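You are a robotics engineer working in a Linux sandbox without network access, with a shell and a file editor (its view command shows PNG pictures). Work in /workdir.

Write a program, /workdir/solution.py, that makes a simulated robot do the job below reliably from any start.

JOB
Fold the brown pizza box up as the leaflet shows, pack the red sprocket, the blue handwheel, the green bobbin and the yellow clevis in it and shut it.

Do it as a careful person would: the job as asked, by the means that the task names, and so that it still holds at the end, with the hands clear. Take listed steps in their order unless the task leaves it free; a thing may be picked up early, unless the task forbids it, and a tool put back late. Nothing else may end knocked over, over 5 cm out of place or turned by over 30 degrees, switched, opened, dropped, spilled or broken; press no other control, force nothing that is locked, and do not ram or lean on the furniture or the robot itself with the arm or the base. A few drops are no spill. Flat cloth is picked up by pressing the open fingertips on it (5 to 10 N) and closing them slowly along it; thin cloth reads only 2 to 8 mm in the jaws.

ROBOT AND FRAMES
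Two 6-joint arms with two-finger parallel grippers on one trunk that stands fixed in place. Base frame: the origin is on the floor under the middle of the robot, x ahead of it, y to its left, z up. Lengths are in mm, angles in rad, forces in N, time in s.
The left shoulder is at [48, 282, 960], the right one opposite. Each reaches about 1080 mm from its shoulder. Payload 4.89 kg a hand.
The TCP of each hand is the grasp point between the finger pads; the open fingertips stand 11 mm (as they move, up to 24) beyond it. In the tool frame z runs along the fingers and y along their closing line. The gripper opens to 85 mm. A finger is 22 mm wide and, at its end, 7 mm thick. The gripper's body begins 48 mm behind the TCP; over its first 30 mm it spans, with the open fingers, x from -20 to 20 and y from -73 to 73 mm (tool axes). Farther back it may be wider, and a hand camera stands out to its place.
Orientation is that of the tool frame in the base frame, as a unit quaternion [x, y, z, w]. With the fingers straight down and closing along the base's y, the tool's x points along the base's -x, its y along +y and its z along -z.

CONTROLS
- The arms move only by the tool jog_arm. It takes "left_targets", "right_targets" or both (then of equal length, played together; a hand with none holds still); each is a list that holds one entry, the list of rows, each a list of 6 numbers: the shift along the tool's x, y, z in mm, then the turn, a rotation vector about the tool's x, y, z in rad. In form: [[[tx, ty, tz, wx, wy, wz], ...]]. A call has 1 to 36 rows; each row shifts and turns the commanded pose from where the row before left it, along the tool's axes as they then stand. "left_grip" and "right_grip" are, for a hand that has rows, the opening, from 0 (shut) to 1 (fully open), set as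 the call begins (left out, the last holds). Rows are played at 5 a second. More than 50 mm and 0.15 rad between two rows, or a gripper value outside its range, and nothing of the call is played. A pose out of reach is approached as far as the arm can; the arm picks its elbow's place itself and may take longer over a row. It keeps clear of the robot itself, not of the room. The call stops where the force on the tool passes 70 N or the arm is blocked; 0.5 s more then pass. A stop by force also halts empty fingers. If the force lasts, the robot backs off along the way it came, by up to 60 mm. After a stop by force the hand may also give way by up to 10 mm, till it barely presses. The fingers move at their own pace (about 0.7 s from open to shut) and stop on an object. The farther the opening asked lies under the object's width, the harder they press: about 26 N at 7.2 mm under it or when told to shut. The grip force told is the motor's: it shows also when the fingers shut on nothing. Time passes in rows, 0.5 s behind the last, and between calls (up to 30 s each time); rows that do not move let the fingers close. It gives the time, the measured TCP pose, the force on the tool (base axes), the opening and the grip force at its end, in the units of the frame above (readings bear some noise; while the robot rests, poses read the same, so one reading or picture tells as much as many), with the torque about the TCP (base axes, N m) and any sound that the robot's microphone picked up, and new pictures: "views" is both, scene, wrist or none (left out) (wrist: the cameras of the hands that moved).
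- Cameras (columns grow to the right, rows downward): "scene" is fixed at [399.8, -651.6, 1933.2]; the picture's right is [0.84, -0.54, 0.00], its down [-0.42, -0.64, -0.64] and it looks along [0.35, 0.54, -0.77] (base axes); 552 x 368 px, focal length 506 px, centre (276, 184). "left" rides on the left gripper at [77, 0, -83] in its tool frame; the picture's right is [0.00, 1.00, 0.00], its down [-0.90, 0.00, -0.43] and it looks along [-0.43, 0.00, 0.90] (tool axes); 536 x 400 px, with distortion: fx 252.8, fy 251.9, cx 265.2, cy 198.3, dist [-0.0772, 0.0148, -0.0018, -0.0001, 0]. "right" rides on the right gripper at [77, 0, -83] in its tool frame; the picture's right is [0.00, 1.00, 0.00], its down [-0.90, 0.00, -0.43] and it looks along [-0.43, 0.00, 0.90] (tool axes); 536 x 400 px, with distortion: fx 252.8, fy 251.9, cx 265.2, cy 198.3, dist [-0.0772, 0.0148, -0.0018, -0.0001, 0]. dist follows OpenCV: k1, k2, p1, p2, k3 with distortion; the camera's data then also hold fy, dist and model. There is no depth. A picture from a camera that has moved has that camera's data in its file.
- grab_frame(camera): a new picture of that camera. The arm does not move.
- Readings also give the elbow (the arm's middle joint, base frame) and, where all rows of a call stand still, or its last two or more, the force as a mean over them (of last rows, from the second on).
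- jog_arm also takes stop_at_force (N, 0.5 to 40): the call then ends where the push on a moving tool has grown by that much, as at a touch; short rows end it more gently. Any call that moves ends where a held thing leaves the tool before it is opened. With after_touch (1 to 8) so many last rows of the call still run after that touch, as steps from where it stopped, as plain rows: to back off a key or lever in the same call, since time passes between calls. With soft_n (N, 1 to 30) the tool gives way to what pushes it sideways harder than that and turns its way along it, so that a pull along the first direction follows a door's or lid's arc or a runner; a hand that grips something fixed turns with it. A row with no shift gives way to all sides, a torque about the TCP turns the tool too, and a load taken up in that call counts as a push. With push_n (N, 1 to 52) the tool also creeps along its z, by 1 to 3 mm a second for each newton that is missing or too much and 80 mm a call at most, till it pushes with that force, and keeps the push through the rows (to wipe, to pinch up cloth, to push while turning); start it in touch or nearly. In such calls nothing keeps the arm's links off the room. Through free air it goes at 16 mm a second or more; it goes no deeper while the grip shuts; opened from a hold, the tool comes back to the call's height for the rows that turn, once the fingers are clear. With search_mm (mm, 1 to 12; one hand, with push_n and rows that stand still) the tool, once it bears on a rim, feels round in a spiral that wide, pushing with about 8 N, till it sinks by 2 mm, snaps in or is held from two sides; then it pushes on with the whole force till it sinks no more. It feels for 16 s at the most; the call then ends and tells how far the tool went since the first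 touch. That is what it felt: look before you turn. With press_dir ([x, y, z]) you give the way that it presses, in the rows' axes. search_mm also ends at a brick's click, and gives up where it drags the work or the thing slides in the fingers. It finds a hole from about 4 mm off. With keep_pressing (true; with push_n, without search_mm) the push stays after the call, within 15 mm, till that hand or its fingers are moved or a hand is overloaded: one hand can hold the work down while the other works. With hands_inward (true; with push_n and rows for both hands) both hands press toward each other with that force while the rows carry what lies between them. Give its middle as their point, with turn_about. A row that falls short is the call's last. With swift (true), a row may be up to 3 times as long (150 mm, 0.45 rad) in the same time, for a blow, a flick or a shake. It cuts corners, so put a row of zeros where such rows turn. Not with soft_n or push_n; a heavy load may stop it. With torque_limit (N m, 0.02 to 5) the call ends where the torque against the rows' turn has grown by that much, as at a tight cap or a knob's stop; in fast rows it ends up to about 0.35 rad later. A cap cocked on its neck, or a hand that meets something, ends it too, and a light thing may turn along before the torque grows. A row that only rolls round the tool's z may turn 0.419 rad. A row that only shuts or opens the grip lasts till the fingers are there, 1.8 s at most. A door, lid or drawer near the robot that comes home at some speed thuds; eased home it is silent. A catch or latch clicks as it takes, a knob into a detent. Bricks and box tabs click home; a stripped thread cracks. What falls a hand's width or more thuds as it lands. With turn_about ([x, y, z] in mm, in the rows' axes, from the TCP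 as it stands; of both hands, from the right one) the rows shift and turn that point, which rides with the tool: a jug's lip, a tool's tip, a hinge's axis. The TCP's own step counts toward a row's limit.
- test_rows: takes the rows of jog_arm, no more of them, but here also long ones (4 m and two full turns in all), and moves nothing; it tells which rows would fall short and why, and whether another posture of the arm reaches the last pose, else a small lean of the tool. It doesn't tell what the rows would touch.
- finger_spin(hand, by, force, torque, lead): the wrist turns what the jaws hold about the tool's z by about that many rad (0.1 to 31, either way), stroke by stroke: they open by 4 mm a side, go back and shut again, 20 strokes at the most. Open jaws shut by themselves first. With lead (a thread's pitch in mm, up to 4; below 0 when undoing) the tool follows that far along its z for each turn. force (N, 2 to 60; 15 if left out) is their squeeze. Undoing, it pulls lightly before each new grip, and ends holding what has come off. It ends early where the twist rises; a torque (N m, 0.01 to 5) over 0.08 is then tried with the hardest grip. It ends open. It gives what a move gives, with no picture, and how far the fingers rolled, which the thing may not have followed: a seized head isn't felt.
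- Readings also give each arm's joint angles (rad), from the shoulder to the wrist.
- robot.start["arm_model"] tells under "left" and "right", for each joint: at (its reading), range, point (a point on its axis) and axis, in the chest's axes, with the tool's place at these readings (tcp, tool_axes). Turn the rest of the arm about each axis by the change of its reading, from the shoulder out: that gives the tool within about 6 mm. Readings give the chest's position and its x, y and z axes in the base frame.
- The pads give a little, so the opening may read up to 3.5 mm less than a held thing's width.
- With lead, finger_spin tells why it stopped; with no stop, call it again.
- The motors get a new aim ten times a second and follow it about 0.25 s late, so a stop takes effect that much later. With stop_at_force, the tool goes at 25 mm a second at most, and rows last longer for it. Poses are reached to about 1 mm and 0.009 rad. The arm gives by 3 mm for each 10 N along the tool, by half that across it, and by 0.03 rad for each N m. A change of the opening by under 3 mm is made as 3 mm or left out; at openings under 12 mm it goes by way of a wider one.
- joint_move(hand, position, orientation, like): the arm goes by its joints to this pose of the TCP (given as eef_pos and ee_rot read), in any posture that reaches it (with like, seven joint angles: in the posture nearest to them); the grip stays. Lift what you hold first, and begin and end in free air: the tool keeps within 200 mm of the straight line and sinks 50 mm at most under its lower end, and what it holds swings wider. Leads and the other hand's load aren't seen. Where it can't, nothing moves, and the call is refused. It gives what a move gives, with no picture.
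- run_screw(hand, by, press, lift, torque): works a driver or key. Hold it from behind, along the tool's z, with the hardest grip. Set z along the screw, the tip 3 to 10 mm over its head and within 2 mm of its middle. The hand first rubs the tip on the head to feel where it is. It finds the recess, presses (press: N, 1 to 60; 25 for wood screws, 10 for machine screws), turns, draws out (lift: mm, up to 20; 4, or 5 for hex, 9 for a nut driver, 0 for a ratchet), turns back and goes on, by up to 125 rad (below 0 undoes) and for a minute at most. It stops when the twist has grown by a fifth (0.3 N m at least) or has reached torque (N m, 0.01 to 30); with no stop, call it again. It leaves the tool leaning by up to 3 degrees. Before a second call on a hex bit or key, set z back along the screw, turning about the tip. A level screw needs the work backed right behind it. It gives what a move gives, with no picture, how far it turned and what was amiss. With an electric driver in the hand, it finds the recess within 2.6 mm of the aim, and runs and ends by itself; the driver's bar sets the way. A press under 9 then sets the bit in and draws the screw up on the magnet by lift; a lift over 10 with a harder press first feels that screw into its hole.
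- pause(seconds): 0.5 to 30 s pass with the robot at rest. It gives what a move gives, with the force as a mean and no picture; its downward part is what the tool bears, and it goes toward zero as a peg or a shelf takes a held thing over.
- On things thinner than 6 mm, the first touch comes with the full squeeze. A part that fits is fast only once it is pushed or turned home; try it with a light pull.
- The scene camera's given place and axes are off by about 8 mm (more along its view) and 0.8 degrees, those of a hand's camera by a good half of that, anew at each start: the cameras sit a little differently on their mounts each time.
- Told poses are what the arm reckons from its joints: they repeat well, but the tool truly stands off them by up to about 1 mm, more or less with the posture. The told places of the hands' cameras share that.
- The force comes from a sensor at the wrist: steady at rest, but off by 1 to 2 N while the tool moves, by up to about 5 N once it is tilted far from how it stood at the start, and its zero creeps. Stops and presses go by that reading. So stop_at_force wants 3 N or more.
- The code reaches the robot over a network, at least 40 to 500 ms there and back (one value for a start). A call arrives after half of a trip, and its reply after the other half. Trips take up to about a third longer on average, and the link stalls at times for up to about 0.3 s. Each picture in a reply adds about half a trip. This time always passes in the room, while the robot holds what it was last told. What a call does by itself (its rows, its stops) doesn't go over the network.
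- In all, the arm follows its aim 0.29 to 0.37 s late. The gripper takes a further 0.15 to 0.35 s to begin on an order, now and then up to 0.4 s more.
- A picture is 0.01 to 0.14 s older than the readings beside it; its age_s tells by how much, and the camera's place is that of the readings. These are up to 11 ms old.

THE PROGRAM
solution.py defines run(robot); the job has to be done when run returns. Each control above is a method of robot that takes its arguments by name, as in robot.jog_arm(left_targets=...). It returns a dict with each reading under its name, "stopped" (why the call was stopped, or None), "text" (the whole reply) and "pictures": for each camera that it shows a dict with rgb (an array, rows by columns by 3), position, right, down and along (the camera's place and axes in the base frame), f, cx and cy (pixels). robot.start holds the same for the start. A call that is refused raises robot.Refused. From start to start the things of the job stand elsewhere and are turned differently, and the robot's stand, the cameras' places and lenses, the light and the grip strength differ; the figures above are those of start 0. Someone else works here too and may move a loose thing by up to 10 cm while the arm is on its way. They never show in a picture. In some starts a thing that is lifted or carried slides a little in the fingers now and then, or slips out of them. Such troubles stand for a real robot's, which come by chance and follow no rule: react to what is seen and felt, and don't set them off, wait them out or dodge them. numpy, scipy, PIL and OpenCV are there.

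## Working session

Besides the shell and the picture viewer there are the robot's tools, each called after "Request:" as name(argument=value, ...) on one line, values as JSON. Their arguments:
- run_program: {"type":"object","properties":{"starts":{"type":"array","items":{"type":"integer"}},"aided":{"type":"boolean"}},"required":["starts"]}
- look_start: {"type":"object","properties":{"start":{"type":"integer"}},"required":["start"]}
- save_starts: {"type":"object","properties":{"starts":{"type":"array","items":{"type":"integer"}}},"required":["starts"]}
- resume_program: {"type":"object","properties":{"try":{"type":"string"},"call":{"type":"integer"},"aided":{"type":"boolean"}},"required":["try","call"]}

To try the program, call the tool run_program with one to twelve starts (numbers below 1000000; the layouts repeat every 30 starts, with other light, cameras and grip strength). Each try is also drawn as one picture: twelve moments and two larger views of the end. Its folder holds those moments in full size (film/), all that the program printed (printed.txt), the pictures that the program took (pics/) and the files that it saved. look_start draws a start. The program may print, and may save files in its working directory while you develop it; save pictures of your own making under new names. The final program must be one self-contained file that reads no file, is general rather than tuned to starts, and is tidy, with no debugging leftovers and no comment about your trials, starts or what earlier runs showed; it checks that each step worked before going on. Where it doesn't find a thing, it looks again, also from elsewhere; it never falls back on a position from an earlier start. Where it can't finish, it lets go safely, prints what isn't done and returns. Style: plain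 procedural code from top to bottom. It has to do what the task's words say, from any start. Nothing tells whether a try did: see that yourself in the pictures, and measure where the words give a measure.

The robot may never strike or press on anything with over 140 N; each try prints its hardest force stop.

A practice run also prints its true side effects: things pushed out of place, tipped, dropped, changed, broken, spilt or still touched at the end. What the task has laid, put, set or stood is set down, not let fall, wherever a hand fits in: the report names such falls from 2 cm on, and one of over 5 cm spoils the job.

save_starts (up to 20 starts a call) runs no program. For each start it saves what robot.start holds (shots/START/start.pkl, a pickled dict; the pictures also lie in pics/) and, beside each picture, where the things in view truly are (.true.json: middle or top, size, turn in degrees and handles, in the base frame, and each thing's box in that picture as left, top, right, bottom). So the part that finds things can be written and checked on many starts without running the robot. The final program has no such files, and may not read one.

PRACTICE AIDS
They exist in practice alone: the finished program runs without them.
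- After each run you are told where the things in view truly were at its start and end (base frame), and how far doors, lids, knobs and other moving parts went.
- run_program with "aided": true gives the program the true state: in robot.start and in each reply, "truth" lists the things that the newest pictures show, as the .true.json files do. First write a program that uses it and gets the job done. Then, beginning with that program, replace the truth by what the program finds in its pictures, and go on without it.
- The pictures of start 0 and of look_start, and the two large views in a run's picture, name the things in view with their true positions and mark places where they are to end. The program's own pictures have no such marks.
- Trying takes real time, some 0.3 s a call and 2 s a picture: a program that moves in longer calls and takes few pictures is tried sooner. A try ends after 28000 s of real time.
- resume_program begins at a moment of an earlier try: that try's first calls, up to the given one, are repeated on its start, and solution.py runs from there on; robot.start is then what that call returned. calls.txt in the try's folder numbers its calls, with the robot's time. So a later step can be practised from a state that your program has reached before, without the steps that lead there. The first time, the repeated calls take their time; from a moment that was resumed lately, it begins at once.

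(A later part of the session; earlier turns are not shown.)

```bash
cd /workdir; cat runs/024_start0/printed.txt | cut -c1-330; cat runs/024_start0/calls.txt | tail -70 | cut -c1-150; ls runs/024_start0; cat dev/fake.py; cat dev/pr.sh dev/mk.sh dev/rect.py dev/lib0.py dev/mont.py
```

```text
  start {'wt': 81.9, 'iw': 97.2, 'fw': 89.5, 'rfe': 89.6, 'ls': 88.8, 'rs': 88.8, 'lbe': 80.9, 'rbe': 84.2, 'bw': -2.9, 'l': -2.0} [738.0, 176.0, 742.0] 91.0 0 
up l tip [106.5 106.2 120. ] F [-0.3  1.4 -0.2] w 0.0
  up {'wt': 81.9, 'iw': 97.2, 'fw': 89.5, 'rfe': 89.6, 'ls': 88.7, 'rs': 88.8, 'lbe': 89.4, 'rbe': 89.4, 'bw': 87.6, 'rlw': 4.8} [738.0, 177.0, 741.0] 91.0 0 
  back up {'wt': 81.9, 'iw': 97.2, 'fw': 89.5, 'rfe': 89.6, 'ls': 88.7, 'rs': 88.8, 'lbe': 83.6, 'rbe': 84.4, 'bw': 34.6, 'rlw': 1.5} [738.0, 177.0, 741.0] 91.0 0 
pinched l tip [104.4 215.5 108.6] F [ 1.2 -2.8  1.4] w 2.9
   {'wt': 81.9, 'iw': 97.2, 'fw': 89.5, 'rfe': 89.6, 'ls': 88.7, 'rs': 88.8, 'lbe': 84.9, 'bw': 42.2} [738.0, 177.0, 741.0] 91.0 0 
twisted l tip [ 77.9 189.  132.6] F [ 2.7  0.2 -0.9] w 3.3
   {'wt': 81.9, 'iw': 97.2, 'fw': 89.5, 'rfe': 89.6, 'ls': 88.7, 'rs': 88.8, 'lbe': 85.2, 'l': 6.7, 'rlw': 117.8} [738.0, 177.0, 741.0] 91.0 0 
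back l tip [ 92.1 199.  126.2] F [-3.  -0.3 -1. ] w 2.9
   {'wt': 81.9, 'iw': 97.2, 'fw': 89.5, 'rfe': 89.6, 'ls': 88.7, 'rs': 88.8, 'lbe': 85.3, 'rlw': 70.0} [739.0, 177.0, 741.0] 91.0 0 
  wing {'wt': 81.9, 'iw': 97.2, 'fw': 89.5, 'rfe': 89.6, 'ls': 88.7, 'rs': 88.8, 'lbe': 83.6, 'rbe': 84.4, 'bw': 33.5, 'rlw': 68.6} [739.0, 177.0, 741.0] 91.0 0 
pinched r tip [-105.1  214.9  110. ] F [-0.4 -0.5 -1.9] w 2.9
   {'wt': 81.8, 'iw': 97.2, 'fw': 89.5, 'rfe': 89.6, 'ls': 88.7, 'rs': 88.8, 'rbe': 85.1, 'bw': 42.9} [739.0, 177.0, 741.0] 91.0 0 
twisted r tip [-78.8 188.9 133.9] F [-5.4  0.4  1.9] w 3.3
   {'wt': 81.8, 'iw': 97.2, 'fw': 89.5, 'rfe': 89.6, 'ls': 88.7, 'rs': 88.8, 'rbe': 85.5, 'l': 5.2, 'llw': 117.8} [740.0, 177.0, 741.0] 91.0 0 
creased r tip [-92.  172.  127.5] F [1.1 6.  5.6] w 2.9
   {'wt': 81.8, 'iw': 97.2, 'fw': 89.5, 'rfe': 89.6, 'ls': 88.7, 'rs': 88.8, 'rbe': 84.4, 'l': 46.8, 'llw': 69.7} [740.0, 177.0, 741.0] 91.0 0 
back r tip [-92.4 164.7 142.3] F [0.4 4.1 0.8] w 2.9
   {'wt': 81.8, 'iw': 97.2, 'fw': 89.5, 'rfe': 89.6, 'ls': 88.7, 'rs': 88.8, 'rbe': 84.7, 'l': 25.6, 'llw': 69.5} [740.0, 177.0, 741.0] 91.0 0 
  wing {'wt': 81.8, 'iw': 97.3, 'fw': 89.5, 'rfe': 89.6, 'ls': 88.7, 'rs': 88.8, 'lbe': 83.6, 'rbe': 84.4, 'bw': 31.7, 'llw': 68.5} [740.0, 177.0, 741.0] 91.0 0 
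pinched r tip [-18.7 216.2 216.7] F [-0.6 -0.5 -0.7] w 0.0
   {'wt': 81.8, 'iw': 97.3, 'fw': 89.5, 'rfe': 89.6, 'ls': 88.7, 'rs': 88.8, 'lbe': 83.6, 'rbe': 84.4, 'l': 21.1} [740.0, 177.0, 741.0] 91.0 0 
twisted r tip [-18.6 299.4  95.9] F [-0.1  1.3 -1.2] w 0.0
   {'wt': 81.8, 'iw': 97.3, 'fw': 89.5, 'rfe': 89.6, 'ls': 88.7, 'rs': 88.8, 'rbe': 84.4, 'l': 14.6, 'llw': 68.5} [740.0, 177.0, 741.0] 91.0 0 
back r tip [-19.3 230.8 194.2] F [-0.1  0.9 -1.7] w 0.0
   {'wt': 81.8, 'iw': 97.3, 'fw': 89.5, 'rfe': 89.6, 'ls': 88.7, 'rs': 88.8, 'lbe': 83.6, 'rbe': 84.4, 'bw': 11.7, 'llw': 68.5} [741.0, 177.0, 741.0] 91.0 0 
  flap {'wt': 81.8, 'iw': 97.3, 'fw': 89.5, 'rfe': 89.6, 'ls': 88.7, 'rs': 88.8, 'lbe': 83.6, 'rbe': 84.4, 'bw': 11.7, 'llw': 68.5} [741.0, 177.0, 741.0] 91.0 0 
  parked {'rfe': 89.6, 'rs': 88.8, 'rbe': 84.4, 'bw': 11.7, 'l': 14.6, 'rlw': 68.6} [741.0, 177.0, 741.0] 91.0 0 
164 366.3 s grab_frame
165 366.4 s grab_frame
166 366.5 s grab_frame
167 367.9 s jog_arm
168 369.3 s jog_arm
169 369.4 s grab_frame
170 369.5 s grab_frame
171 369.6 s grab_frame
172 373.2 s jog_arm
173 376.9 s jog_arm
174 378.7 s jog_arm
175 380.2 s jog_arm
176 386.0 s jog_arm
177 393.7 s jog_arm
178 398.3 s pause
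179 398.3 s grab_frame
180 402.3 s jog_arm
181 402.4 s grab_frame
182 406.2 s jog_arm
183 407.8 s jog_arm
184 409.1 s jog_arm
185 411.3 s jog_arm
186 411.3 s grab_frame
187 415.9 s jog_arm
188 416.0 s grab_frame
189 422.6 s pause
190 424.8 s jog_arm
191 425.9 s jog_arm
192 426.0 s grab_frame
193 427.9 s jog_arm
194 429.7 s jog_arm
195 429.8 s grab_frame
196 431.4 s jog_arm
197 436.9 s jog_arm
198 441.4 s jog_arm
199 443.2 s jog_arm
200 444.8 s jog_arm
201 450.0 s jog_arm
202 451.7 s jog_arm
203 453.7 s jog_arm
204 455.9 s jog_arm
205 455.9 s grab_frame
206 460.6 s jog_arm
207 460.6 s grab_frame
208 467.2 s pause
209 469.4 s jog_arm
210 471.3 s jog_arm
211 471.4 s grab_frame
212 476.0 s pause
213 477.5 s jog_arm
214 477.6 s grab_frame
215 479.6 s jog_arm
216 481.4 s jog_arm
217 481.4 s grab_frame
218 487.2 s jog_arm
219 489.0 s jog_arm
220 490.3 s jog_arm
221 492.6 s jog_arm
222 492.6 s grab_frame
223 498.4 s jog_arm
224 498.5 s grab_frame
225 505.1 s pause
226 507.8 s jog_arm
227 507.9 s grab_frame
228 509.9 s jog_arm
229 511.4 s jog_arm
230 511.5 s grab_frame
231 513.1 s jog_arm
232 518.0 s jog_arm
233 518.1 s grab_frame
calls.txt
film
film.png
lid_scene.pkl
lid_scene.png
pics
printed.txt
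solution.py
"""Offline kinematic checker: python fake.py edge y0 [file]  -> joint limits, reach, hand-hand clearance per calling function."""
import sys, pickle, inspect, numpy as np
from scipy.spatial.transform import Rotation as Rot
START=pickle.load(open('/workdir/shots/0/start.pkl','rb')); CH=np.array([0,0,960.])
IDX=[0,1,3,4,5,6]
class Arm:
    def __init__(s,h):
        m=START['arm_model'][h]; s.q0=np.array(m['at'])[IDX]; s.q=s.q0.copy(); s.P=np.array(m['point'])[IDX]+CH; s.A=np.array(m['axis'])[IDX]
        s.A/=np.linalg.norm(s.A,axis=1)[:,None]; s.rng=np.array(m['range'])[IDX]; s.t=np.array(m['tcp'])+CH; s.R0=np.array(m['tool_axes']).T
    def fk(s,q):
        R=np.eye(3); t=np.zeros(3); P=[]; A=[]
        for p,a,d in zip(s.P,s.A,q-s.q0):
            P.append(R@p+t); A.append(R@a); Q=Rot.from_rotvec(a*d).as_matrix(); t=R@(p-Q@p)+t; R=R@Q
        return R@s.t+t,R@s.R0,np.array(P),np.array(A)
    def ik(s,p,R):
        q=s.q.copy()
        for i in range(25):
            t,Q,P,A=s.fk(q); e=np.r_[(p-t)/300,Rot.from_matrix(R@Q.T).as_rotvec()]
            if np.linalg.norm(e)<2e-4: break
            J=np.vstack([np.cross(A,t-P).T/300,A.T]); q+=np.clip(J.T@np.linalg.solve(J@J.T+1e-4*np.eye(6),e),-.3,.3)
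        s.jump=np.abs(q-s.q).max(); s.q=q; s.err=np.linalg.norm(e)*300; s.JP,s.JA=P,A
    def spheres(s,p,R,w):
        P,A=s.JP,s.JA; C=[]
        def cap(a,b,r):
            for u in np.linspace(0,1,int(np.linalg.norm(b-a)/(r*.6))+2): C.append(np.r_[a+(b-a)*u,r])
        cap(P[1],P[2]-A[1]*((P[2]-P[1])@A[1]),62); cap(P[2],P[3],46); d=(P[4]-P[3])/np.linalg.norm(P[4]-P[3]); cap(P[3]-20*d,P[4],44)
        W=p-242*R[:,2]; d=(W-P[4])/np.linalg.norm(W-P[4]); cap(P[4]-20*d,W,42); cap(W-20*R[:,2],p-115*R[:,2],42)
        H=hand(w); return np.vstack([C,np.c_[p+H[:,:3]@R.T,H[:,3]]])
def hand(w):
    H=[]; t=24-13*(w/85)**2.7
    def cap(a,b,r):
        a,b=np.array(a,float),np.array(b,float)
        for u in np.linspace(0,1,int(np.linalg.norm(b-a)/(r*.8))+2): H.append(np.r_[a+(b-a)*u,r])
    k=np.array([56+12*w/85,-58-8*w/85])
    for g in (1,-1):
        for x in (-7,0,7):
            cap([x,g*(w/2+3.7),t-3.7],[x,g*(w/2+4),t-35],3.9); cap([x*.8,g*(w/2+8),t-22],[x*.8,g*(w/2+12),t-40],5)
            cap([x*.9,g*(w/2+16),t-43],[x*.9,g*k[0],k[1]],7)
        for x in (-13,13): cap([x,g*(w/2+10),t-44],[x,g*13,-72],6.5)
        cap([0,g*k[0],k[1]],[0,g*32,-82],9)
    cap([0,-15,-78],[0,15,-78],24); cap([0,0,-105],[0,0,-112],38)
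    cap([40,0,-108],[85,0,-95],7); cap([84,-6,-94],[84,6,-94],19); cap([-45,-6,-92],[-45,6,-108],18)
    return np.array(H)
class Fake:
    class Refused(Exception): pass
    def __init__(s,edge,y0,yaw=90):
        s.edge=edge; s.box=[edge+117,y0,741]; s.yaw=yaw; s.arm={h:Arm(h) for h in ('left','right')}; s.w={h:85. for h in s.arm}; s.pose={}; s.log={}; s.n=0
        for h,g in (('left',1),('right',-1)):
            t=np.array([520,g*400,994.]); a=s.arm[h]
            for u in np.linspace(0,1,8): a.ik(a.t+(t-a.t)*u,a.R0)
            s.pose[h]=(t,np.diag([-1.,1,-1]))
        s.start=s.reply()
    def reply(s,stopped=None):
        r={'stopped':stopped,'text':'','truth':[{'name':'brown pizza box','centre':s.box,'yaw':s.yaw,'tilt':0}],'time_s':s.n*.2}
        for h,(p,R) in s.pose.items():
            r[h+'_eef_pos']=p.copy(); r[h+'_ee_rot']=Rot.from_matrix(R).as_quat(); r[h+'_force']=np.zeros(3); r[h+'_wrist_torque']=np.zeros(3); r[h+'_grip_width']=s.w[h]; r[h+'_finger_force']=0; r[h+'_joint angles']=np.insert(s.arm[h].q,2,0)
        return r
    def grab_frame(s,camera): r=s.reply(); r['pictures']={camera:{'rgb':np.zeros((4,4,3),np.uint8)}}; return r
    def pause(s,seconds): s.n+=seconds*5; return s.reply()
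    def jog_arm(s,**k):
        st=[f for f in inspect.stack(0)]; i=[f.function for f in st].index('run'); tag=(st[i].lineno,st[i-1].function,st[i].frame.f_lasti)
        L=s.log.setdefault(tag,{'gap':999,'left':[9,0,0,0,999],'right':[9,0,0,0,999]})
        rows={h:k[h+'_targets'][0] for h in s.arm if h+'_targets' in k}
        for h in rows:
            if h+'_grip' in k: s.w[h]=85*k[h+'_grip']
        for i in range(len(next(iter(rows.values())))):
            s.n+=1
            for h,r in rows.items():
                v=np.array(r[i]); p,R=s.pose[h]; assert np.linalg.norm(v[:3])<=50 and np.linalg.norm(v[3:])<=.15
                q=p+R@v[:3]; Q=R@Rot.from_rotvec(v[3:]).as_matrix()
                if 'stop_at_force' in k and q[2]<p[2]-.5 and (q+24*Q[:,2])[2]<743: q[2]+=743-(q+24*Q[:,2])[2]; s.pose[h]=(q,Q); return s.reply('as much as was asked')
                s.pose[h]=(q,Q); a=s.arm[h]; a.ik(q,Q); m=np.minimum(a.q-a.rng[:,0],a.rng[:,1]-a.q); m=np.r_[m,abs(np.sin(a.q[4]))]
                if m.min()<L[h][0]: L[h][:2]=m.min(),m.argmin()+1
                L[h][2]=max(L[h][2],a.err); L[h][3]=max(L[h][3],a.jump)
            A,B=[s.arm[h].spheres(*s.pose[h],s.w[h]) for h in s.arm]
            L['gap']=min(L['gap'],(np.linalg.norm(A[:,None,:3]-B[None,:,:3],axis=2)-A[:,None,3]-B[None,:,3]).min())
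            for h,C in (('left',A),('right',B)):
                if h in rows:
                    S=s.g['S']; H=hand(s.w[h]); H=H[H[:,2]<-12]; p,R=s.pose[h]; X=(p+H[:,:3]@R.T-S['c'])@S['B']; G=s.g['folded'](S['fold'])
                    for nm,(Q,t) in G.items():
                        Y=(X-t)@Q; poly=np.array(s.g['BLANK'][nm][3],np.float32); lo,hi=poly.min(0),poly.max(0)
                        d=np.linalg.norm(np.c_[np.maximum(0,np.maximum(lo-Y[:,:2],Y[:,:2]-hi)),Y[:,2]-1.5],axis=1)-H[:,3]-1.5
                        if d.min()<12: L.setdefault('box',{}); key=h[0]+':'+nm; L['box'][key]=min(L['box'].get(key,99),round(d.min()))
                C=C[C[:,3]>6]; dx=np.maximum(0,s.edge-C[:,0]); dz=C[:,2]-740
                leaf=(s.edge+360+0.3*np.clip(dz,0,300)-C[:,0])*.95+np.maximum(0,dz-300)
                L[h][4]=min(L[h][4],(np.minimum(np.where(dz>0,np.hypot(dx,dz),dx),leaf)-C[:,3]).min())
        return s.reply()
def check(edge,y0,file='/workdir/solution.py',yaw=90,every=False):
    g={'print':lambda *a,**k:None}; exec(open(file).read(),g); f=Fake(edge,y0,yaw); f.g=g
    import os; os.chdir('/tmp'); g['run'](f); print('== edge',edge,'y0',y0,'rows',f.n)
    for t,L in f.log.items():
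        bad=L['gap']<30 or any(L[h][0]<.25 or L[h][2]>1 or L[h][3]>.5 or L[h][4]<12 for h in f.arm)
        if bad or every: print(t[0],t[1],'gap %d'%L['gap'],*['%s j%d %.2f err %.0f jump %.2f room %d;'%(h[0],L[h][1],L[h][0],L[h][2],L[h][3],L[h][4]) for h in f.arm if L[h][0]<9],L.get('box',''),'<<<' if bad else '')
if __name__=='__main__':
    a=sys.argv[1:]; every='-v' in a; a=[x for x in a if x!='-v']
    for i in range(0,len(a),2): check(float(a[i]),float(a[i+1]),every=every)
#!/bin/bash
# compact print of the newest run, dropping the named angle keys
d=$(ls -d /workdir/runs/* | tail -1); python3 - "$d/printed.txt" "$@" <<'P'
import sys,re
for l in open(sys.argv[1]):
    for k in sys.argv[2:]: l=re.sub(r"'%s': -?[\d.]+,? ?"%k,'',l)
    print(l.replace("'",'').rstrip()[:200])
P
#!/bin/bash
cd /workdir/dev; cat lib1.py geom.py ops*.py $1.py > ../solution.py
import numpy as np, cv2, pickle
def project(p,X):
    C=np.array([p['right'],p['down'],p['along']]); x=(X-p['position'])@C.T
    a,b=x[...,0]/x[...,2],x[...,1]/x[...,2]
    k1,k2,p1,p2,k3=p.get('dist',np.zeros(5)); r=a*a+b*b; g=1+k1*r+k2*r*r+k3*r**3
    return np.stack([p['cx']+p['f']*(a*g+2*p1*a*b+p2*(r+2*a*a)),p['cy']+p.get('fy',p['f'])*(b*g+p1*(r+2*b*b)+2*p2*a*b)],-1)
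if __name__=='__main__':
    y=np.radians(21); B=np.array([[np.cos(y),-np.sin(y),0],[np.sin(y),np.cos(y),0],[0,0,1]]); c=np.array([828,106,743.])
    sc=2.6; ims=[]
    for n in ['top1','top2']:
        p=pickle.load(open(f'runs/003_start0/{n}.pkl','rb'))
        Y,X=np.meshgrid(np.arange(-220,390,1/sc),np.arange(-155,30,1/sc))
        uv=project(p,np.stack([X,Y,0*X],-1)@B.T+c).astype(np.float32)
        im=cv2.remap(p['rgb'][:,:,::-1].copy(),uv[...,0],uv[...,1],cv2.INTER_CUBIC)
        for v in range(-200,390,50): cv2.line(im,(int((v+220)*sc),0),(int((v+220)*sc),2000),(255,0,0),1); cv2.putText(im,str(v),(int((v+220)*sc),12),0,.5,(0,0,255))
        for v in range(-150,30,50): cv2.line(im,(0,int((v+155)*sc)),(2000,int((v+155)*sc)),(255,0,0),1)
        ims.append(im)
    cv2.imwrite('/tmp/a.png',np.vstack(ims))
    im=cv2.imread('runs/003_start0/leaf.png')[60:320,95:445]; cv2.imwrite('/tmp/b.png',cv2.resize(im,None,fx=4,fy=4,interpolation=cv2.INTER_CUBIC))
import numpy as np, cv2, pickle
from scipy.spatial.transform import Rotation as Rot
np.set_printoptions(precision=1,suppress=True,linewidth=200)
S={}
def unit(v):
    v=np.array(v,float); return v/np.linalg.norm(v)
def frame(z,x):
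    z=unit(z); x=np.array(x,float); x=unit(x-z*(x@z)); return np.column_stack([x,np.cross(z,x),z])
def rot(axis,deg): return Rot.from_rotvec(unit(axis)*np.radians(deg)).as_matrix()
def init(robot):
    S['robot']=robot; S['r']=robot.start; S['truth']={}; S['n']=0
    note(robot.start); S['cmd']={h:pose(h) for h in ('left','right')}
def note(r):
    S['r']=r
    for t in (r.get('truth') or []): S['truth'][t['name'].replace('brown pizza box ','')]=t
    return r
def pose(h):
    r=S['r']; return np.array(r[h+'_eef_pos'],float),Rot.from_quat(r[h+'_ee_rot']).as_matrix()
def rows_for(start,ways,n_each):
    p,R=start; rows=[]
    for (q,Q),n in zip(ways,n_each):
        w=Rot.from_matrix(R.T@Q).as_rotvec()/n; d=(np.array(q,float)-p)/n
        for i in range(n):
            rows.append([float(v) for v in np.r_[R.T@d,w]]); R=R@Rot.from_rotvec(w).as_matrix(); p=p+d
    return rows
def move(step=40,turn=0.14,grip={},hold=0,**kw):
    ways={h:kw.pop(h) for h in ('left','right') if h in kw}
    ways={h:(w if isinstance(w,list) else [w]) for h,w in ways.items()}
    m=max(len(w) for w in ways.values())
    n=np.ones(m,int)
    for h,w in ways.items():
        w+= [w[-1]]*(m-len(w))
        p,R=S['cmd'][h]
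        for i,(q,Q) in enumerate(w):
            n[i]=max(n[i],np.ceil(np.linalg.norm(np.array(q)-p)/step),np.ceil(Rot.from_matrix(R.T@Q).magnitude()/turn)); p,R=np.array(q),Q
    rows={h:rows_for(S['cmd'][h],w,n)+[[0.]*6]*hold for h,w in ways.items()}
    N=n.sum()+hold; views=kw.pop('views',None)
    for i in range(0,N,36):
        a={h+'_targets':[r[i:i+36]] for h,r in rows.items()}
        for h,g in grip.items(): a[h+'_grip']=float(g)
        if views and i+36>=N: a['views']=views
        r=note(S['robot'].jog_arm(**a,**kw))
        if r['stopped']:
            if 'as much as was asked' not in r['stopped']: print('STOP',r['stopped'])
            break
    short=[k for k in r if 'out of reach' in k]
    for k in short: print(k,r[k])
    for h,w in ways.items():
        if r['stopped'] or short or 'push_n' in kw:
            p,R=pose(h); F=np.array(r[h+'_force']); 
            if np.linalg.norm(F)>2.5: p=p-R@(np.array([.15,.15,.3])*(R.T@F))
            S['cmd'][h]=(p,R)
        else: S['cmd'][h]=w[-1]
    return r
def shift(h,d):
    p,R=S['cmd'][h]; return p+S['B']@np.array(d,float),R
def pdir(h,d): return [float(v) for v in S['cmd'][h][1].T@S['B']@unit(d)]
def holddown(h,n=20):
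    move(**{h:shift(h,[0,0,-40])},stop_at_force=4)
    move(**{h:shift(h,[0,0,0])},hold=4,push_n=n,keep_pressing=True,press_dir=pdir(h,[0,0,-1]))
def show(tag,hs=('left','right')):
    r=S['r']; print(tag,'t=%.1f'%r['time_s'],*[f"{h[0]}: p{np.array(r[h+'_eef_pos'])} F{np.array(r[h+'_force'])} w{r[h+'_grip_width']}" for h in hs])
def snap(cam,name):
    r=S['robot'].grab_frame(camera=cam)
    for t in (r.get('truth') or []): S['truth'][t['name'].replace('brown pizza box ','')]=t
    p=r['pictures'][cam]; pickle.dump(p,open(name+'.pkl','wb')); cv2.imwrite(name+'.png',p['rgb'][:,:,::-1]); return p
def angles():
    print('  ang',{k:t['now'] for k,t in S['truth'].items() if 'now' in t}, S['truth']['brown pizza box']['centre'],S['truth']['brown pizza box']['yaw'],S['truth']['brown pizza box']['tilt'])
def campose(cam_pos,along,down):
    z=unit(along); d=np.array(down,float); d=unit(d-z*(d@z)); C=np.column_stack([np.cross(d,z),d,z])
    Ct=np.column_stack([[0,1,0],unit([-0.903,0,-0.4297]),unit([-0.4297,0,0.903])])
    R=C@Ct.T
    return np.array(cam_pos,float)-R@np.array([77,0,-83.]),R
def boxframe():
    b=S['truth']['brown pizza box']; S['B']=rot([0,0,1],b['yaw']); S['c']=np.array([b['centre'][0],b['centre'][1],740.])
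def tip(p,z,x,off=(0,0,24)):
    R=S['B']@frame(z,x); return S['c']+S['B']@np.array(p,float)-R@np.array(off,float),R
def where(h,off=(0,0,24)):
    p,R=pose(h); return S['B'].T@(p+R@np.array(off,float)-S['c'])
def force(h): return S['B'].T@np.array(S['r'][h+'_force'])
def log(tag,h,off=(0,0,24)): print(tag,'t%.1f'%S['r']['time_s'],h[0],'tip',where(h,off),'F',force(h),'w',S['r'][h+'_grip_width'],'e',S['B'].T@(pose(h)[0]-S['cmd'][h][0]))
def ang(*names,cam='scene'):
    r=S['robot'].grab_frame(camera=cam); T={t['name'].replace('brown pizza box ',''):t for t in r['truth']}; S['truth'].update(T)
    b=S['truth']['brown pizza box']
    print('   ',{k:t['now'] for k,t in T.items() if 'now' in t and (abs(t['now'])>0.5 or k in names)},b['centre'],b['yaw'],b['tilt'])
def resync(h): S['cmd'][h]=pose(h)
def now(name,cam='scene'):
    r=S['robot'].grab_frame(camera=cam); T={t['name'].replace('brown pizza box ',''):t for t in r['truth']}; S['truth'].update(T)
    return T[name]['now'] if name in T else None
import sys
from PIL import Image, ImageDraw
# usage: mont.py out cols scale files...
out,cols,sc=sys.argv[1],int(sys.argv[2]),float(sys.argv[3]); fs=sys.argv[4:]
ims=[Image.open(f).convert('RGB') for f in fs]
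w=int(max(i.width for i in ims)*sc); h=int(max(i.height for i in ims)*sc)
W=Image.new('RGB',(w*cols,h*((len(ims)+cols-1)//cols)))
for k,i in enumerate(ims):
    i=i.resize((int(i.width*sc),int(i.height*sc)),Image.LANCZOS); ImageDraw.Draw(i).text((3,3),fs[k].split('/')[-1],fill=(255,0,0)); W.paste(i,(w*(k%cols),h*(k//cols)))
W.save(out)
```

View /workdir/start0/pics/000_scene.png

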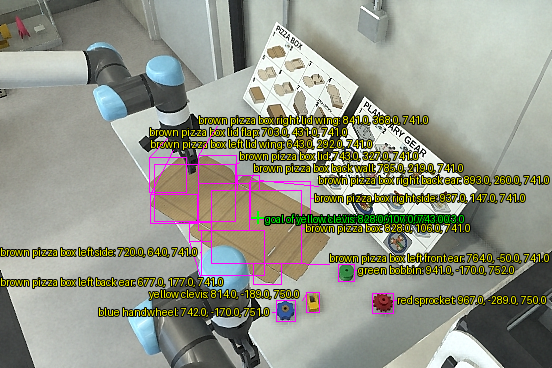

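```bash
cd /workdir; python3 -c "
import cv2
im=cv2.imread('runs/003_start0/leaf.png')[60:320,95:445]; cv2.imwrite('/tmp/b.png',cv2.resize(im,None,fx=3.4,fy=3.4,interpolation=cv2.INTER_CUBIC))
im=cv2.imread('runs/024_start0/lid_scene.png'); cv2.imwrite('/tmp/a.png',cv2.resize(im,None,fx=2,fy=2,interpolation=cv2.INTER_CUBIC))
"; cat shots/0/pics/*scene*.true.json | python3 -c "
import json,sys
d=json.load(sys.stdin)
for t in (d if isinstance(d,list) else d.get('things',d)): print(t)
" | cut -c1-420
```

```text
{'name': 'brown pizza box', 'centre': [828.0, 106.0, 741.0], 'size': [183.0, 193.0, 3.0], 'yaw': 21.0, 'tilt': 0, 'foot_top_z': [740.0, 743.0], 'box': [211, 190, 301, 263]}
{'name': 'red sprocket', 'centre': [967.0, -289.0, 750.0], 'size': [50.0, 50.0, 21.0], 'yaw': 73.0, 'tilt': 0, 'foot_top_z': [740.0, 761.0], 'box': [372, 293, 393, 313]}
{'name': 'brown pizza box inside', 'top': [828.0, 107.0, 743.0], 'size': [156.0, 156.0], 'yaw': 21.0}
{'name': 'blue handwheel', 'centre': [742.0, -170.0, 751.0], 'size': [47.0, 47.0, 22.0], 'yaw': 142.0, 'tilt': 0, 'foot_top_z': [740.0, 762.0], 'box': [276, 300, 295, 321]}
{'name': 'green bobbin', 'centre': [941.0, -170.0, 752.0], 'size': [40.0, 38.0, 24.0], 'yaw': -124.0, 'tilt': 0, 'foot_top_z': [740.0, 764.0], 'box': [338, 264, 354, 281]}
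{'name': 'yellow clevis', 'centre': [814.0, -189.0, 750.0], 'size': [47.0, 26.0, 20.0], 'yaw': 65.0, 'tilt': 0, 'foot_top_z': [740.0, 760.0], 'box': [306, 292, 319, 312]}
{'name': 'brown pizza box left back ear', 'centre': [677.0, 177.0, 741.0], 'handles': [[678.0, 200.0, 741.0]], 'moves': 'turns', 'axis': [0.93, 0.36, 0.0], 'pivot': [686.0, 151.0, 741.0], 'now': 0.0, 'shut_open': [90.0, 0.0], 'box': [189, 222, 211, 241]}
{'name': 'brown pizza box left lid wing', 'centre': [643.0, 292.0, 741.0], 'handles': [[626.0, 298.0, 741.0]], 'moves': 'turns', 'axis': [-0.36, 0.93, 0.0], 'pivot': [662.0, 296.0, 741.0], 'now': 0.0, 'shut_open': [90.0, 0.0], 'box': [150, 194, 197, 223]}
{'name': 'brown pizza box back wall', 'centre': [785.0, 219.0, 741.0], 'moves': 'turns', 'axis': [0.93, 0.36, 0.0], 'pivot': [794.0, 196.0, 741.0], 'now': -0.0, 'shut_open': [90.0, 0.0], 'box': [198, 183, 249, 230]}
{'name': 'brown pizza box lid', 'centre': [743.0, 327.0, 741.0], 'moves': 'turns', 'axis': [0.93, 0.36, 0.0], 'pivot': [776.0, 242.0, 741.0], 'now': 0.0, 'shut_open': [90.0, 0.0], 'box': [154, 164, 235, 221]}
{'name': 'brown pizza box left side', 'centre': [720.0, 64.0, 741.0], 'moves': 'turns', 'axis': [-0.36, 0.93, 0.0], 'pivot': [743.0, 73.0, 741.0], 'now': 0.0, 'shut_open': [90.0, 0.0], 'box': [201, 230, 264, 275]}
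{'name': 'brown pizza box lid flap', 'centre': [703.0, 431.0, 741.0], 'handles': [[699.0, 443.0, 741.0]], 'moves': 'turns', 'axis': [0.93, 0.36, 0.0], 'pivot': [710.0, 412.0, 741.0], 'now': 0.0, 'shut_open': [90.0, 0.0], 'box': [149, 157, 186, 192]}
{'name': 'brown pizza box right lid wing', 'centre': [841.0, 368.0, 741.0], 'handles': [[850.0, 384.0, 741.0]], 'moves': 'turns', 'axis': [0.36, -0.93, 0.0], 'pivot': [824.0, 358.0, 741.0], 'now': 0.0, 'shut_open': [90.0, 0.0], 'box': [198, 155, 236, 183]}
{'name': 'brown pizza box right back ear', 'centre': [893.0, 260.0, 741.0], 'handles': [[882.0, 278.0, 741.0]], 'moves': 'turns', 'axis': [0.93, 0.36, 0.0], 'pivot': [904.0, 235.0, 741.0], 'now': 0.0, 'shut_open': [90.0, 0.0], 'box': [237, 175, 259, 190]}
{'name': 'brown pizza box right side', 'centre': [937.0, 147.0, 741.0], 'moves': 'turns', 'axis': [0.36, -0.93, 0.0], 'pivot': [914.0, 138.0, 741.0], 'now': 0.0, 'shut_open': [90.0, 0.0], 'box': [250, 181, 310, 219]}
{'name': 'brown pizza box left front ear', 'centre': [764.0, -50.0, 741.0], 'handles': [[781.0, -68.0, 741.0]], 'moves': 'turns', 'axis': [-0.93, -0.36, 0.0], 'pivot': [753.0, -23.0, 741.0], 'now': -0.0, 'shut_open': [90.0, 0.0], 'box': [253, 263, 281, 284]}
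```

View /tmp/b.png

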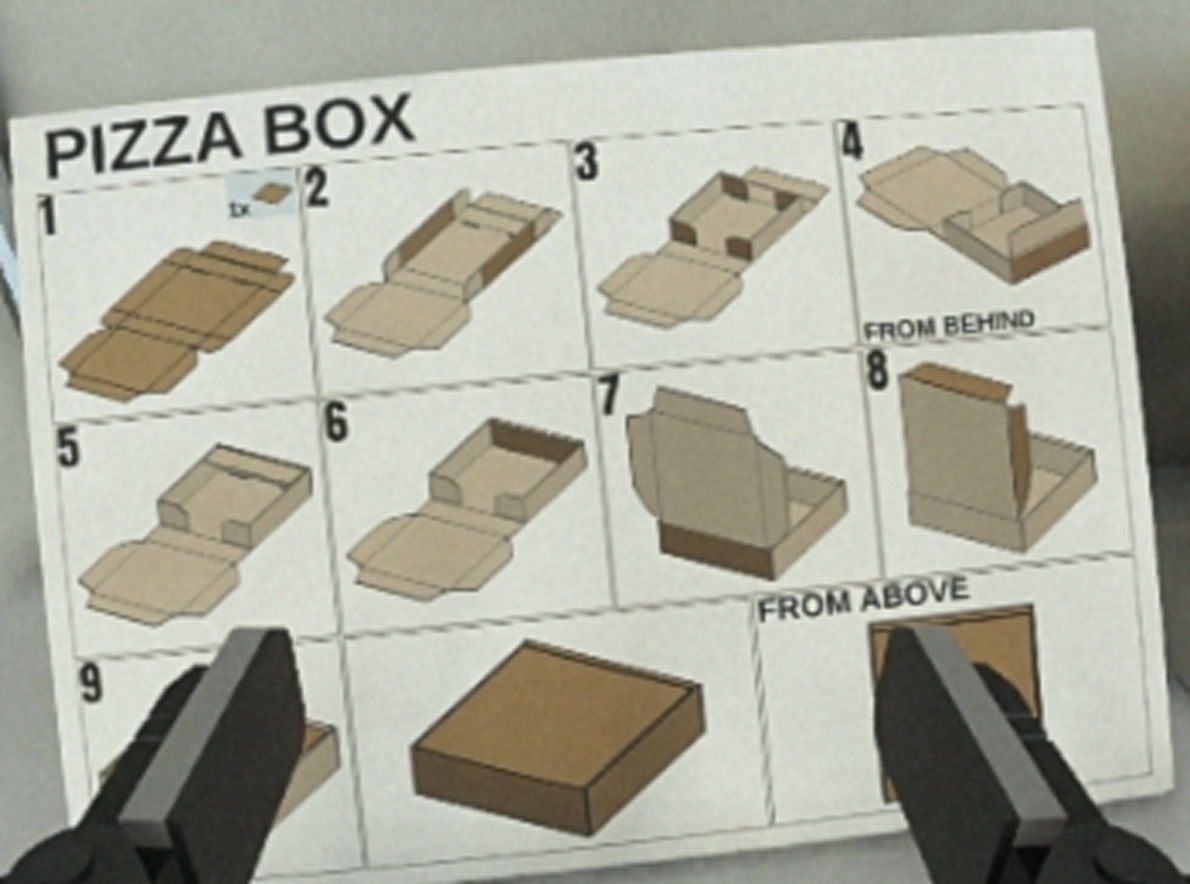

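View /tmp/a.png

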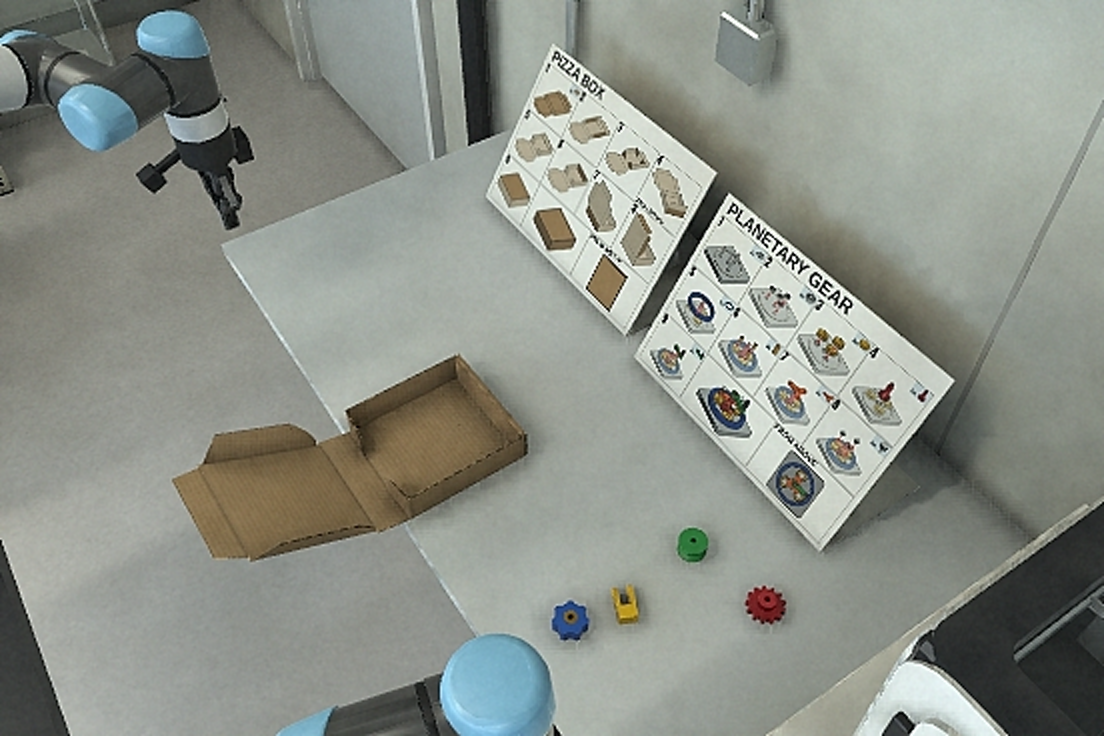

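```bash
cd /workdir; cat dev/survey.py | head -40; python3 - <<'P'
import json,glob,pickle,numpy as np
for s in range(30):
    T={}
    for f in glob.glob(f'shots/{s}/pics/*.true.json'):
        d=json.load(open(f)); d=d if isinstance(d,list) else d.get('things',d)
        for t in d: T[t['name']]=t
    b=T['brown pizza box']; o=[]
    for n in ('red sprocket','blue handwheel','green bobbin','yellow clevis'):
        t=T.get(n)
        o.append('%s(%4d,%4d) d%4d'%(n[0],t['centre'][0],t['centre'][1],np.hypot(t['centre'][0]-60,t['centre'][1]+420)) if t else n[0]+' --')
    print(s,b['centre'][:2],b['yaw'],b['size'],*o,T['yellow clevis']['size'] if 'yellow clevis' in T else '')
r=pickle.load(open('shots/0/start.pkl','rb')); print(r['arm_model']['right']['range'])
P
```

```text
import numpy as np, cv2, pickle,sys
from rect import project
ims=[]
for s in range(30):
    p=pickle.load(open(f'../shots/{s}/start.pkl','rb'))['pictures']['scene']
    X,Y=np.meshgrid(np.arange(1250,450,-4.),np.arange(800,-500,-4.),indexing='ij')
    uv=project(p,np.stack([X,Y,0*X+740],-1)).astype(np.float32)
    im=cv2.remap(p['rgb'][:,:,::-1].copy(),uv[...,0],uv[...,1],cv2.INTER_LINEAR)
    for x in (600,700,1000,1100): im[(1250-x)//4,::4]=(255,0,0)
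    im[::4,200]=(255,0,0)
    cv2.putText(im,str(s),(2,14),0,.5,(0,0,255),2); ims.append(im)
cv2.imwrite('/tmp/a.png',np.vstack([np.hstack(ims[i*5:i*5+5]) for i in range(6)]))
0 [828.0, 106.0] 21.0 [183.0, 193.0, 3.0] r( 967,-289) d 916 b( 742,-170) d 726 g( 941,-170) d 915 y( 814,-189) d 788 [47.0, 26.0, 20.0]
1 [764.0, 226.0] 179.0 [183.0, 193.0, 3.0] r( 987,-257) d 941 b( 756,-287) d 708 g( 860,-199) d 829 y( 948,-154) d 926 [47.0, 26.0, 20.0]
2 [750.0, 283.0] 169.0 [183.0, 193.0, 3.0] r( 897,-191) d 867 b( 793,-195) d 766 g( 828, -88) d 836 y( 917, -58) d 930 [47.0, 26.0, 20.0]
3 [734.0, 290.0] -9.0 [183.0, 193.0, 3.0] r( 804, -68) d 823 b( 759,-161) d 745 g( 659,-136) d 662 y( 870,-176) d 845 [47.0, 26.0, 20.0]
4 [815.0, 321.0] 172.0 [183.0, 193.0, 3.0] r( 768,-124) d 767 b( 879,-164) d 858 g( 979,-115) d 968 y( 827,-283) d 779 [47.0, 26.0, 20.0]
5 [769.0, 277.0] 45.0 [183.0, 193.0, 3.0] r( 665,-114) d 677 b( 858,-168) d 836 g( 686,-241) d 651 y( 984,  13) d1020 [47.0, 26.0, 20.0]
6 [853.0, 205.0] 161.0 [183.0, 193.0, 3.0] r( 950,-266) d 903 b( 684,-207) d 659 g( 722,-370) d 663 y( 887,-184) d 860 [47.0, 26.0, 20.0]
7 [769.0, 187.0] -154.0 [183.0, 193.0, 3.0] r( 685,-353) d 628 b( 807,-215) d 774 g( 953,-301) d 900 y( 890,-222) d 853 [47.0, 26.0, 20.0]
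8 [861.0, 324.0] 175.0 [183.0, 193.0, 3.0] r( 701,-133) d 702 b( 970,-128) d 955 g( 804,-230) d 767 y( 830,-138) d 820 [47.0, 26.0, 20.0]
9 [832.0, 260.0] 178.0 [183.0, 193.0, 3.0] r( 697,-174) d 682 b( 869,-219) d 833 g( 966,-133) d 950 y( 633,-141) d 637 [47.0, 26.0, 20.0]
10 [816.0, 100.0] 180.0 [183.0, 193.0, 3.0] r( 877,-410) d 817 b( 683,-230) d 651 g( 699,-351) d 642 y( 973,-253) d 928 [47.0, 26.0, 20.0]
11 [843.0, 250.0] -12.0 [183.0, 193.0, 3.0] r( 599, -63) d 646 b( 741, -89) d 757 g( 603,  72) d 732 y( 869,-197) d 839 [47.0, 26.0, 20.0]
12 [796.0, 249.0] -28.0 [183.0, 193.0, 3.0] r( 941,-323) d 886 b( 822,-314) d 769 g( 753,-211) d 723 y( 957,-217) d 919 [47.0, 26.0, 20.0]
13 [823.0, 154.0] -10.0 [183.0, 193.0, 3.0] r( 663,-125) d 671 b( 796,-170) d 777 g( 939,-164) d 915 y( 795,-266) d 750 [47.0, 26.0, 20.0]
14 [754.0, 258.0] 179.0 [183.0, 193.0, 3.0] r( 752,-290) d 704 b( 741,-184) d 720 g( 637,-269) d 596 y( 946,-158) d 923 [47.0, 26.0, 20.0]
15 [757.0, 225.0] -11.0 [183.0, 193.0, 3.0] r( 681,-155) d 675 b( 764, -78) d 782 g( 863,-169) d 841 y( 855, -65) d 870 [47.0, 26.0, 20.0]
16 [774.0, 99.0] 23.0 [183.0, 193.0, 3.0] r( 831,-237) d 792 b( 734,-294) d 685 g( 728,-365) d 670 y( 914,-193) d 883 [47.0, 26.0, 20.0]
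17 [806.0, 233.0] 165.0 [183.0, 193.0, 3.0] r(1003,-400) d 943 b(1025,-158) d 999 g( 820,-320) d 766 y( 827,-404) d 767 [47.0, 26.0, 20.0]
18 [827.0, 311.0] -9.0 [183.0, 193.0, 3.0] r( 687,-186) d 669 b( 776,-342) d 720 g( 825,-182) d 801 y( 794,-252) d 752 [47.0, 26.0, 20.0]
19 [828.0, 152.0] -7.0 [183.0, 193.0, 3.0] r( 965,-243) d 922 b( 746,-127) d 745 g( 712,-200) d 688 y( 973,-141) d 954 [47.0, 26.0, 20.0]
20 [812.0, 127.0] 25.0 [183.0, 193.0, 3.0] r( 691,-219) d 662 b( 848,-276) d 801 g( 791,-374) d 732 y( 938,-279) d 889 [47.0, 26.0, 20.0]
21 [813.0, 338.0] 9.0 [183.0, 193.0, 3.0] r( 657,-185) d 641 b( 714,-281) d 668 g( 760,-174) d 741 y( 805,-251) d 763 [47.0, 26.0, 20.0]
22 [782.0, 210.0] -7.0 [183.0, 193.0, 3.0] r( 893,-278) d 845 b( 936,-361) d 877 g(1038,-207) d1000 y( 748,-296) d 699 [47.0, 26.0, 20.0]
23 [829.0, 167.0] -1.0 [183.0, 193.0, 3.0] r( 845,-310) d 792 b( 809,-193) d 782 g( 914,-186) d 885 y(1059,-183) d1026 [47.0, 26.0, 20.0]
24 [736.0, 334.0] -174.0 [183.0, 193.0, 3.0] r( 872,-241) d 831 b( 775,-147) d 765 g( 668,-189) d 650 y( 841,-120) d 836 [47.0, 26.0, 20.0]
25 [777.0, 298.0] 29.0 [183.0, 193.0, 3.0] r( 630, -98) d 654 b( 871,-238) d 831 g( 740,-199) d 715 y( 873,-160) d 853 [47.0, 26.0, 20.0]
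26 [744.0, 269.0] 14.0 [183.0, 193.0, 3.0] r( 685, -93) d 705 b( 635,-197) d 616 g( 822, -99) d 826 y( 939,-157) d 917 [47.0, 26.0, 20.0]
27 [754.0, 166.0] -26.0 [183.0, 193.0, 3.0] r( 732, -98) d 745 b( 871,-208) d 838 g( 886,-132) d 874 y( 662,-178) d 648 [47.0, 26.0, 20.0]
28 [811.0, 158.0] -19.0 [183.0, 193.0, 3.0] r( 711,-174) d 695 b( 831,-137) d 821 g( 941,-140) d 924 y( 637, -92) d 663 [47.0, 26.0, 20.0]
29 [742.0, 283.0] -162.0 [183.0, 193.0, 3.0] r( 661,-295) d 613 b( 769,-174) d 750 g( 876,-296) d 825 y( 910,-198) d 878 [47.0, 26.0, 20.0]
[[-2.96706, 2.96706], [-1.65806, 1.95477], [0.0, 0.0], [0.03491, 2.86234], [-1.15192, 4.76475], [-2.96706, 2.96706], [-3.05433, 3.05433]]
```

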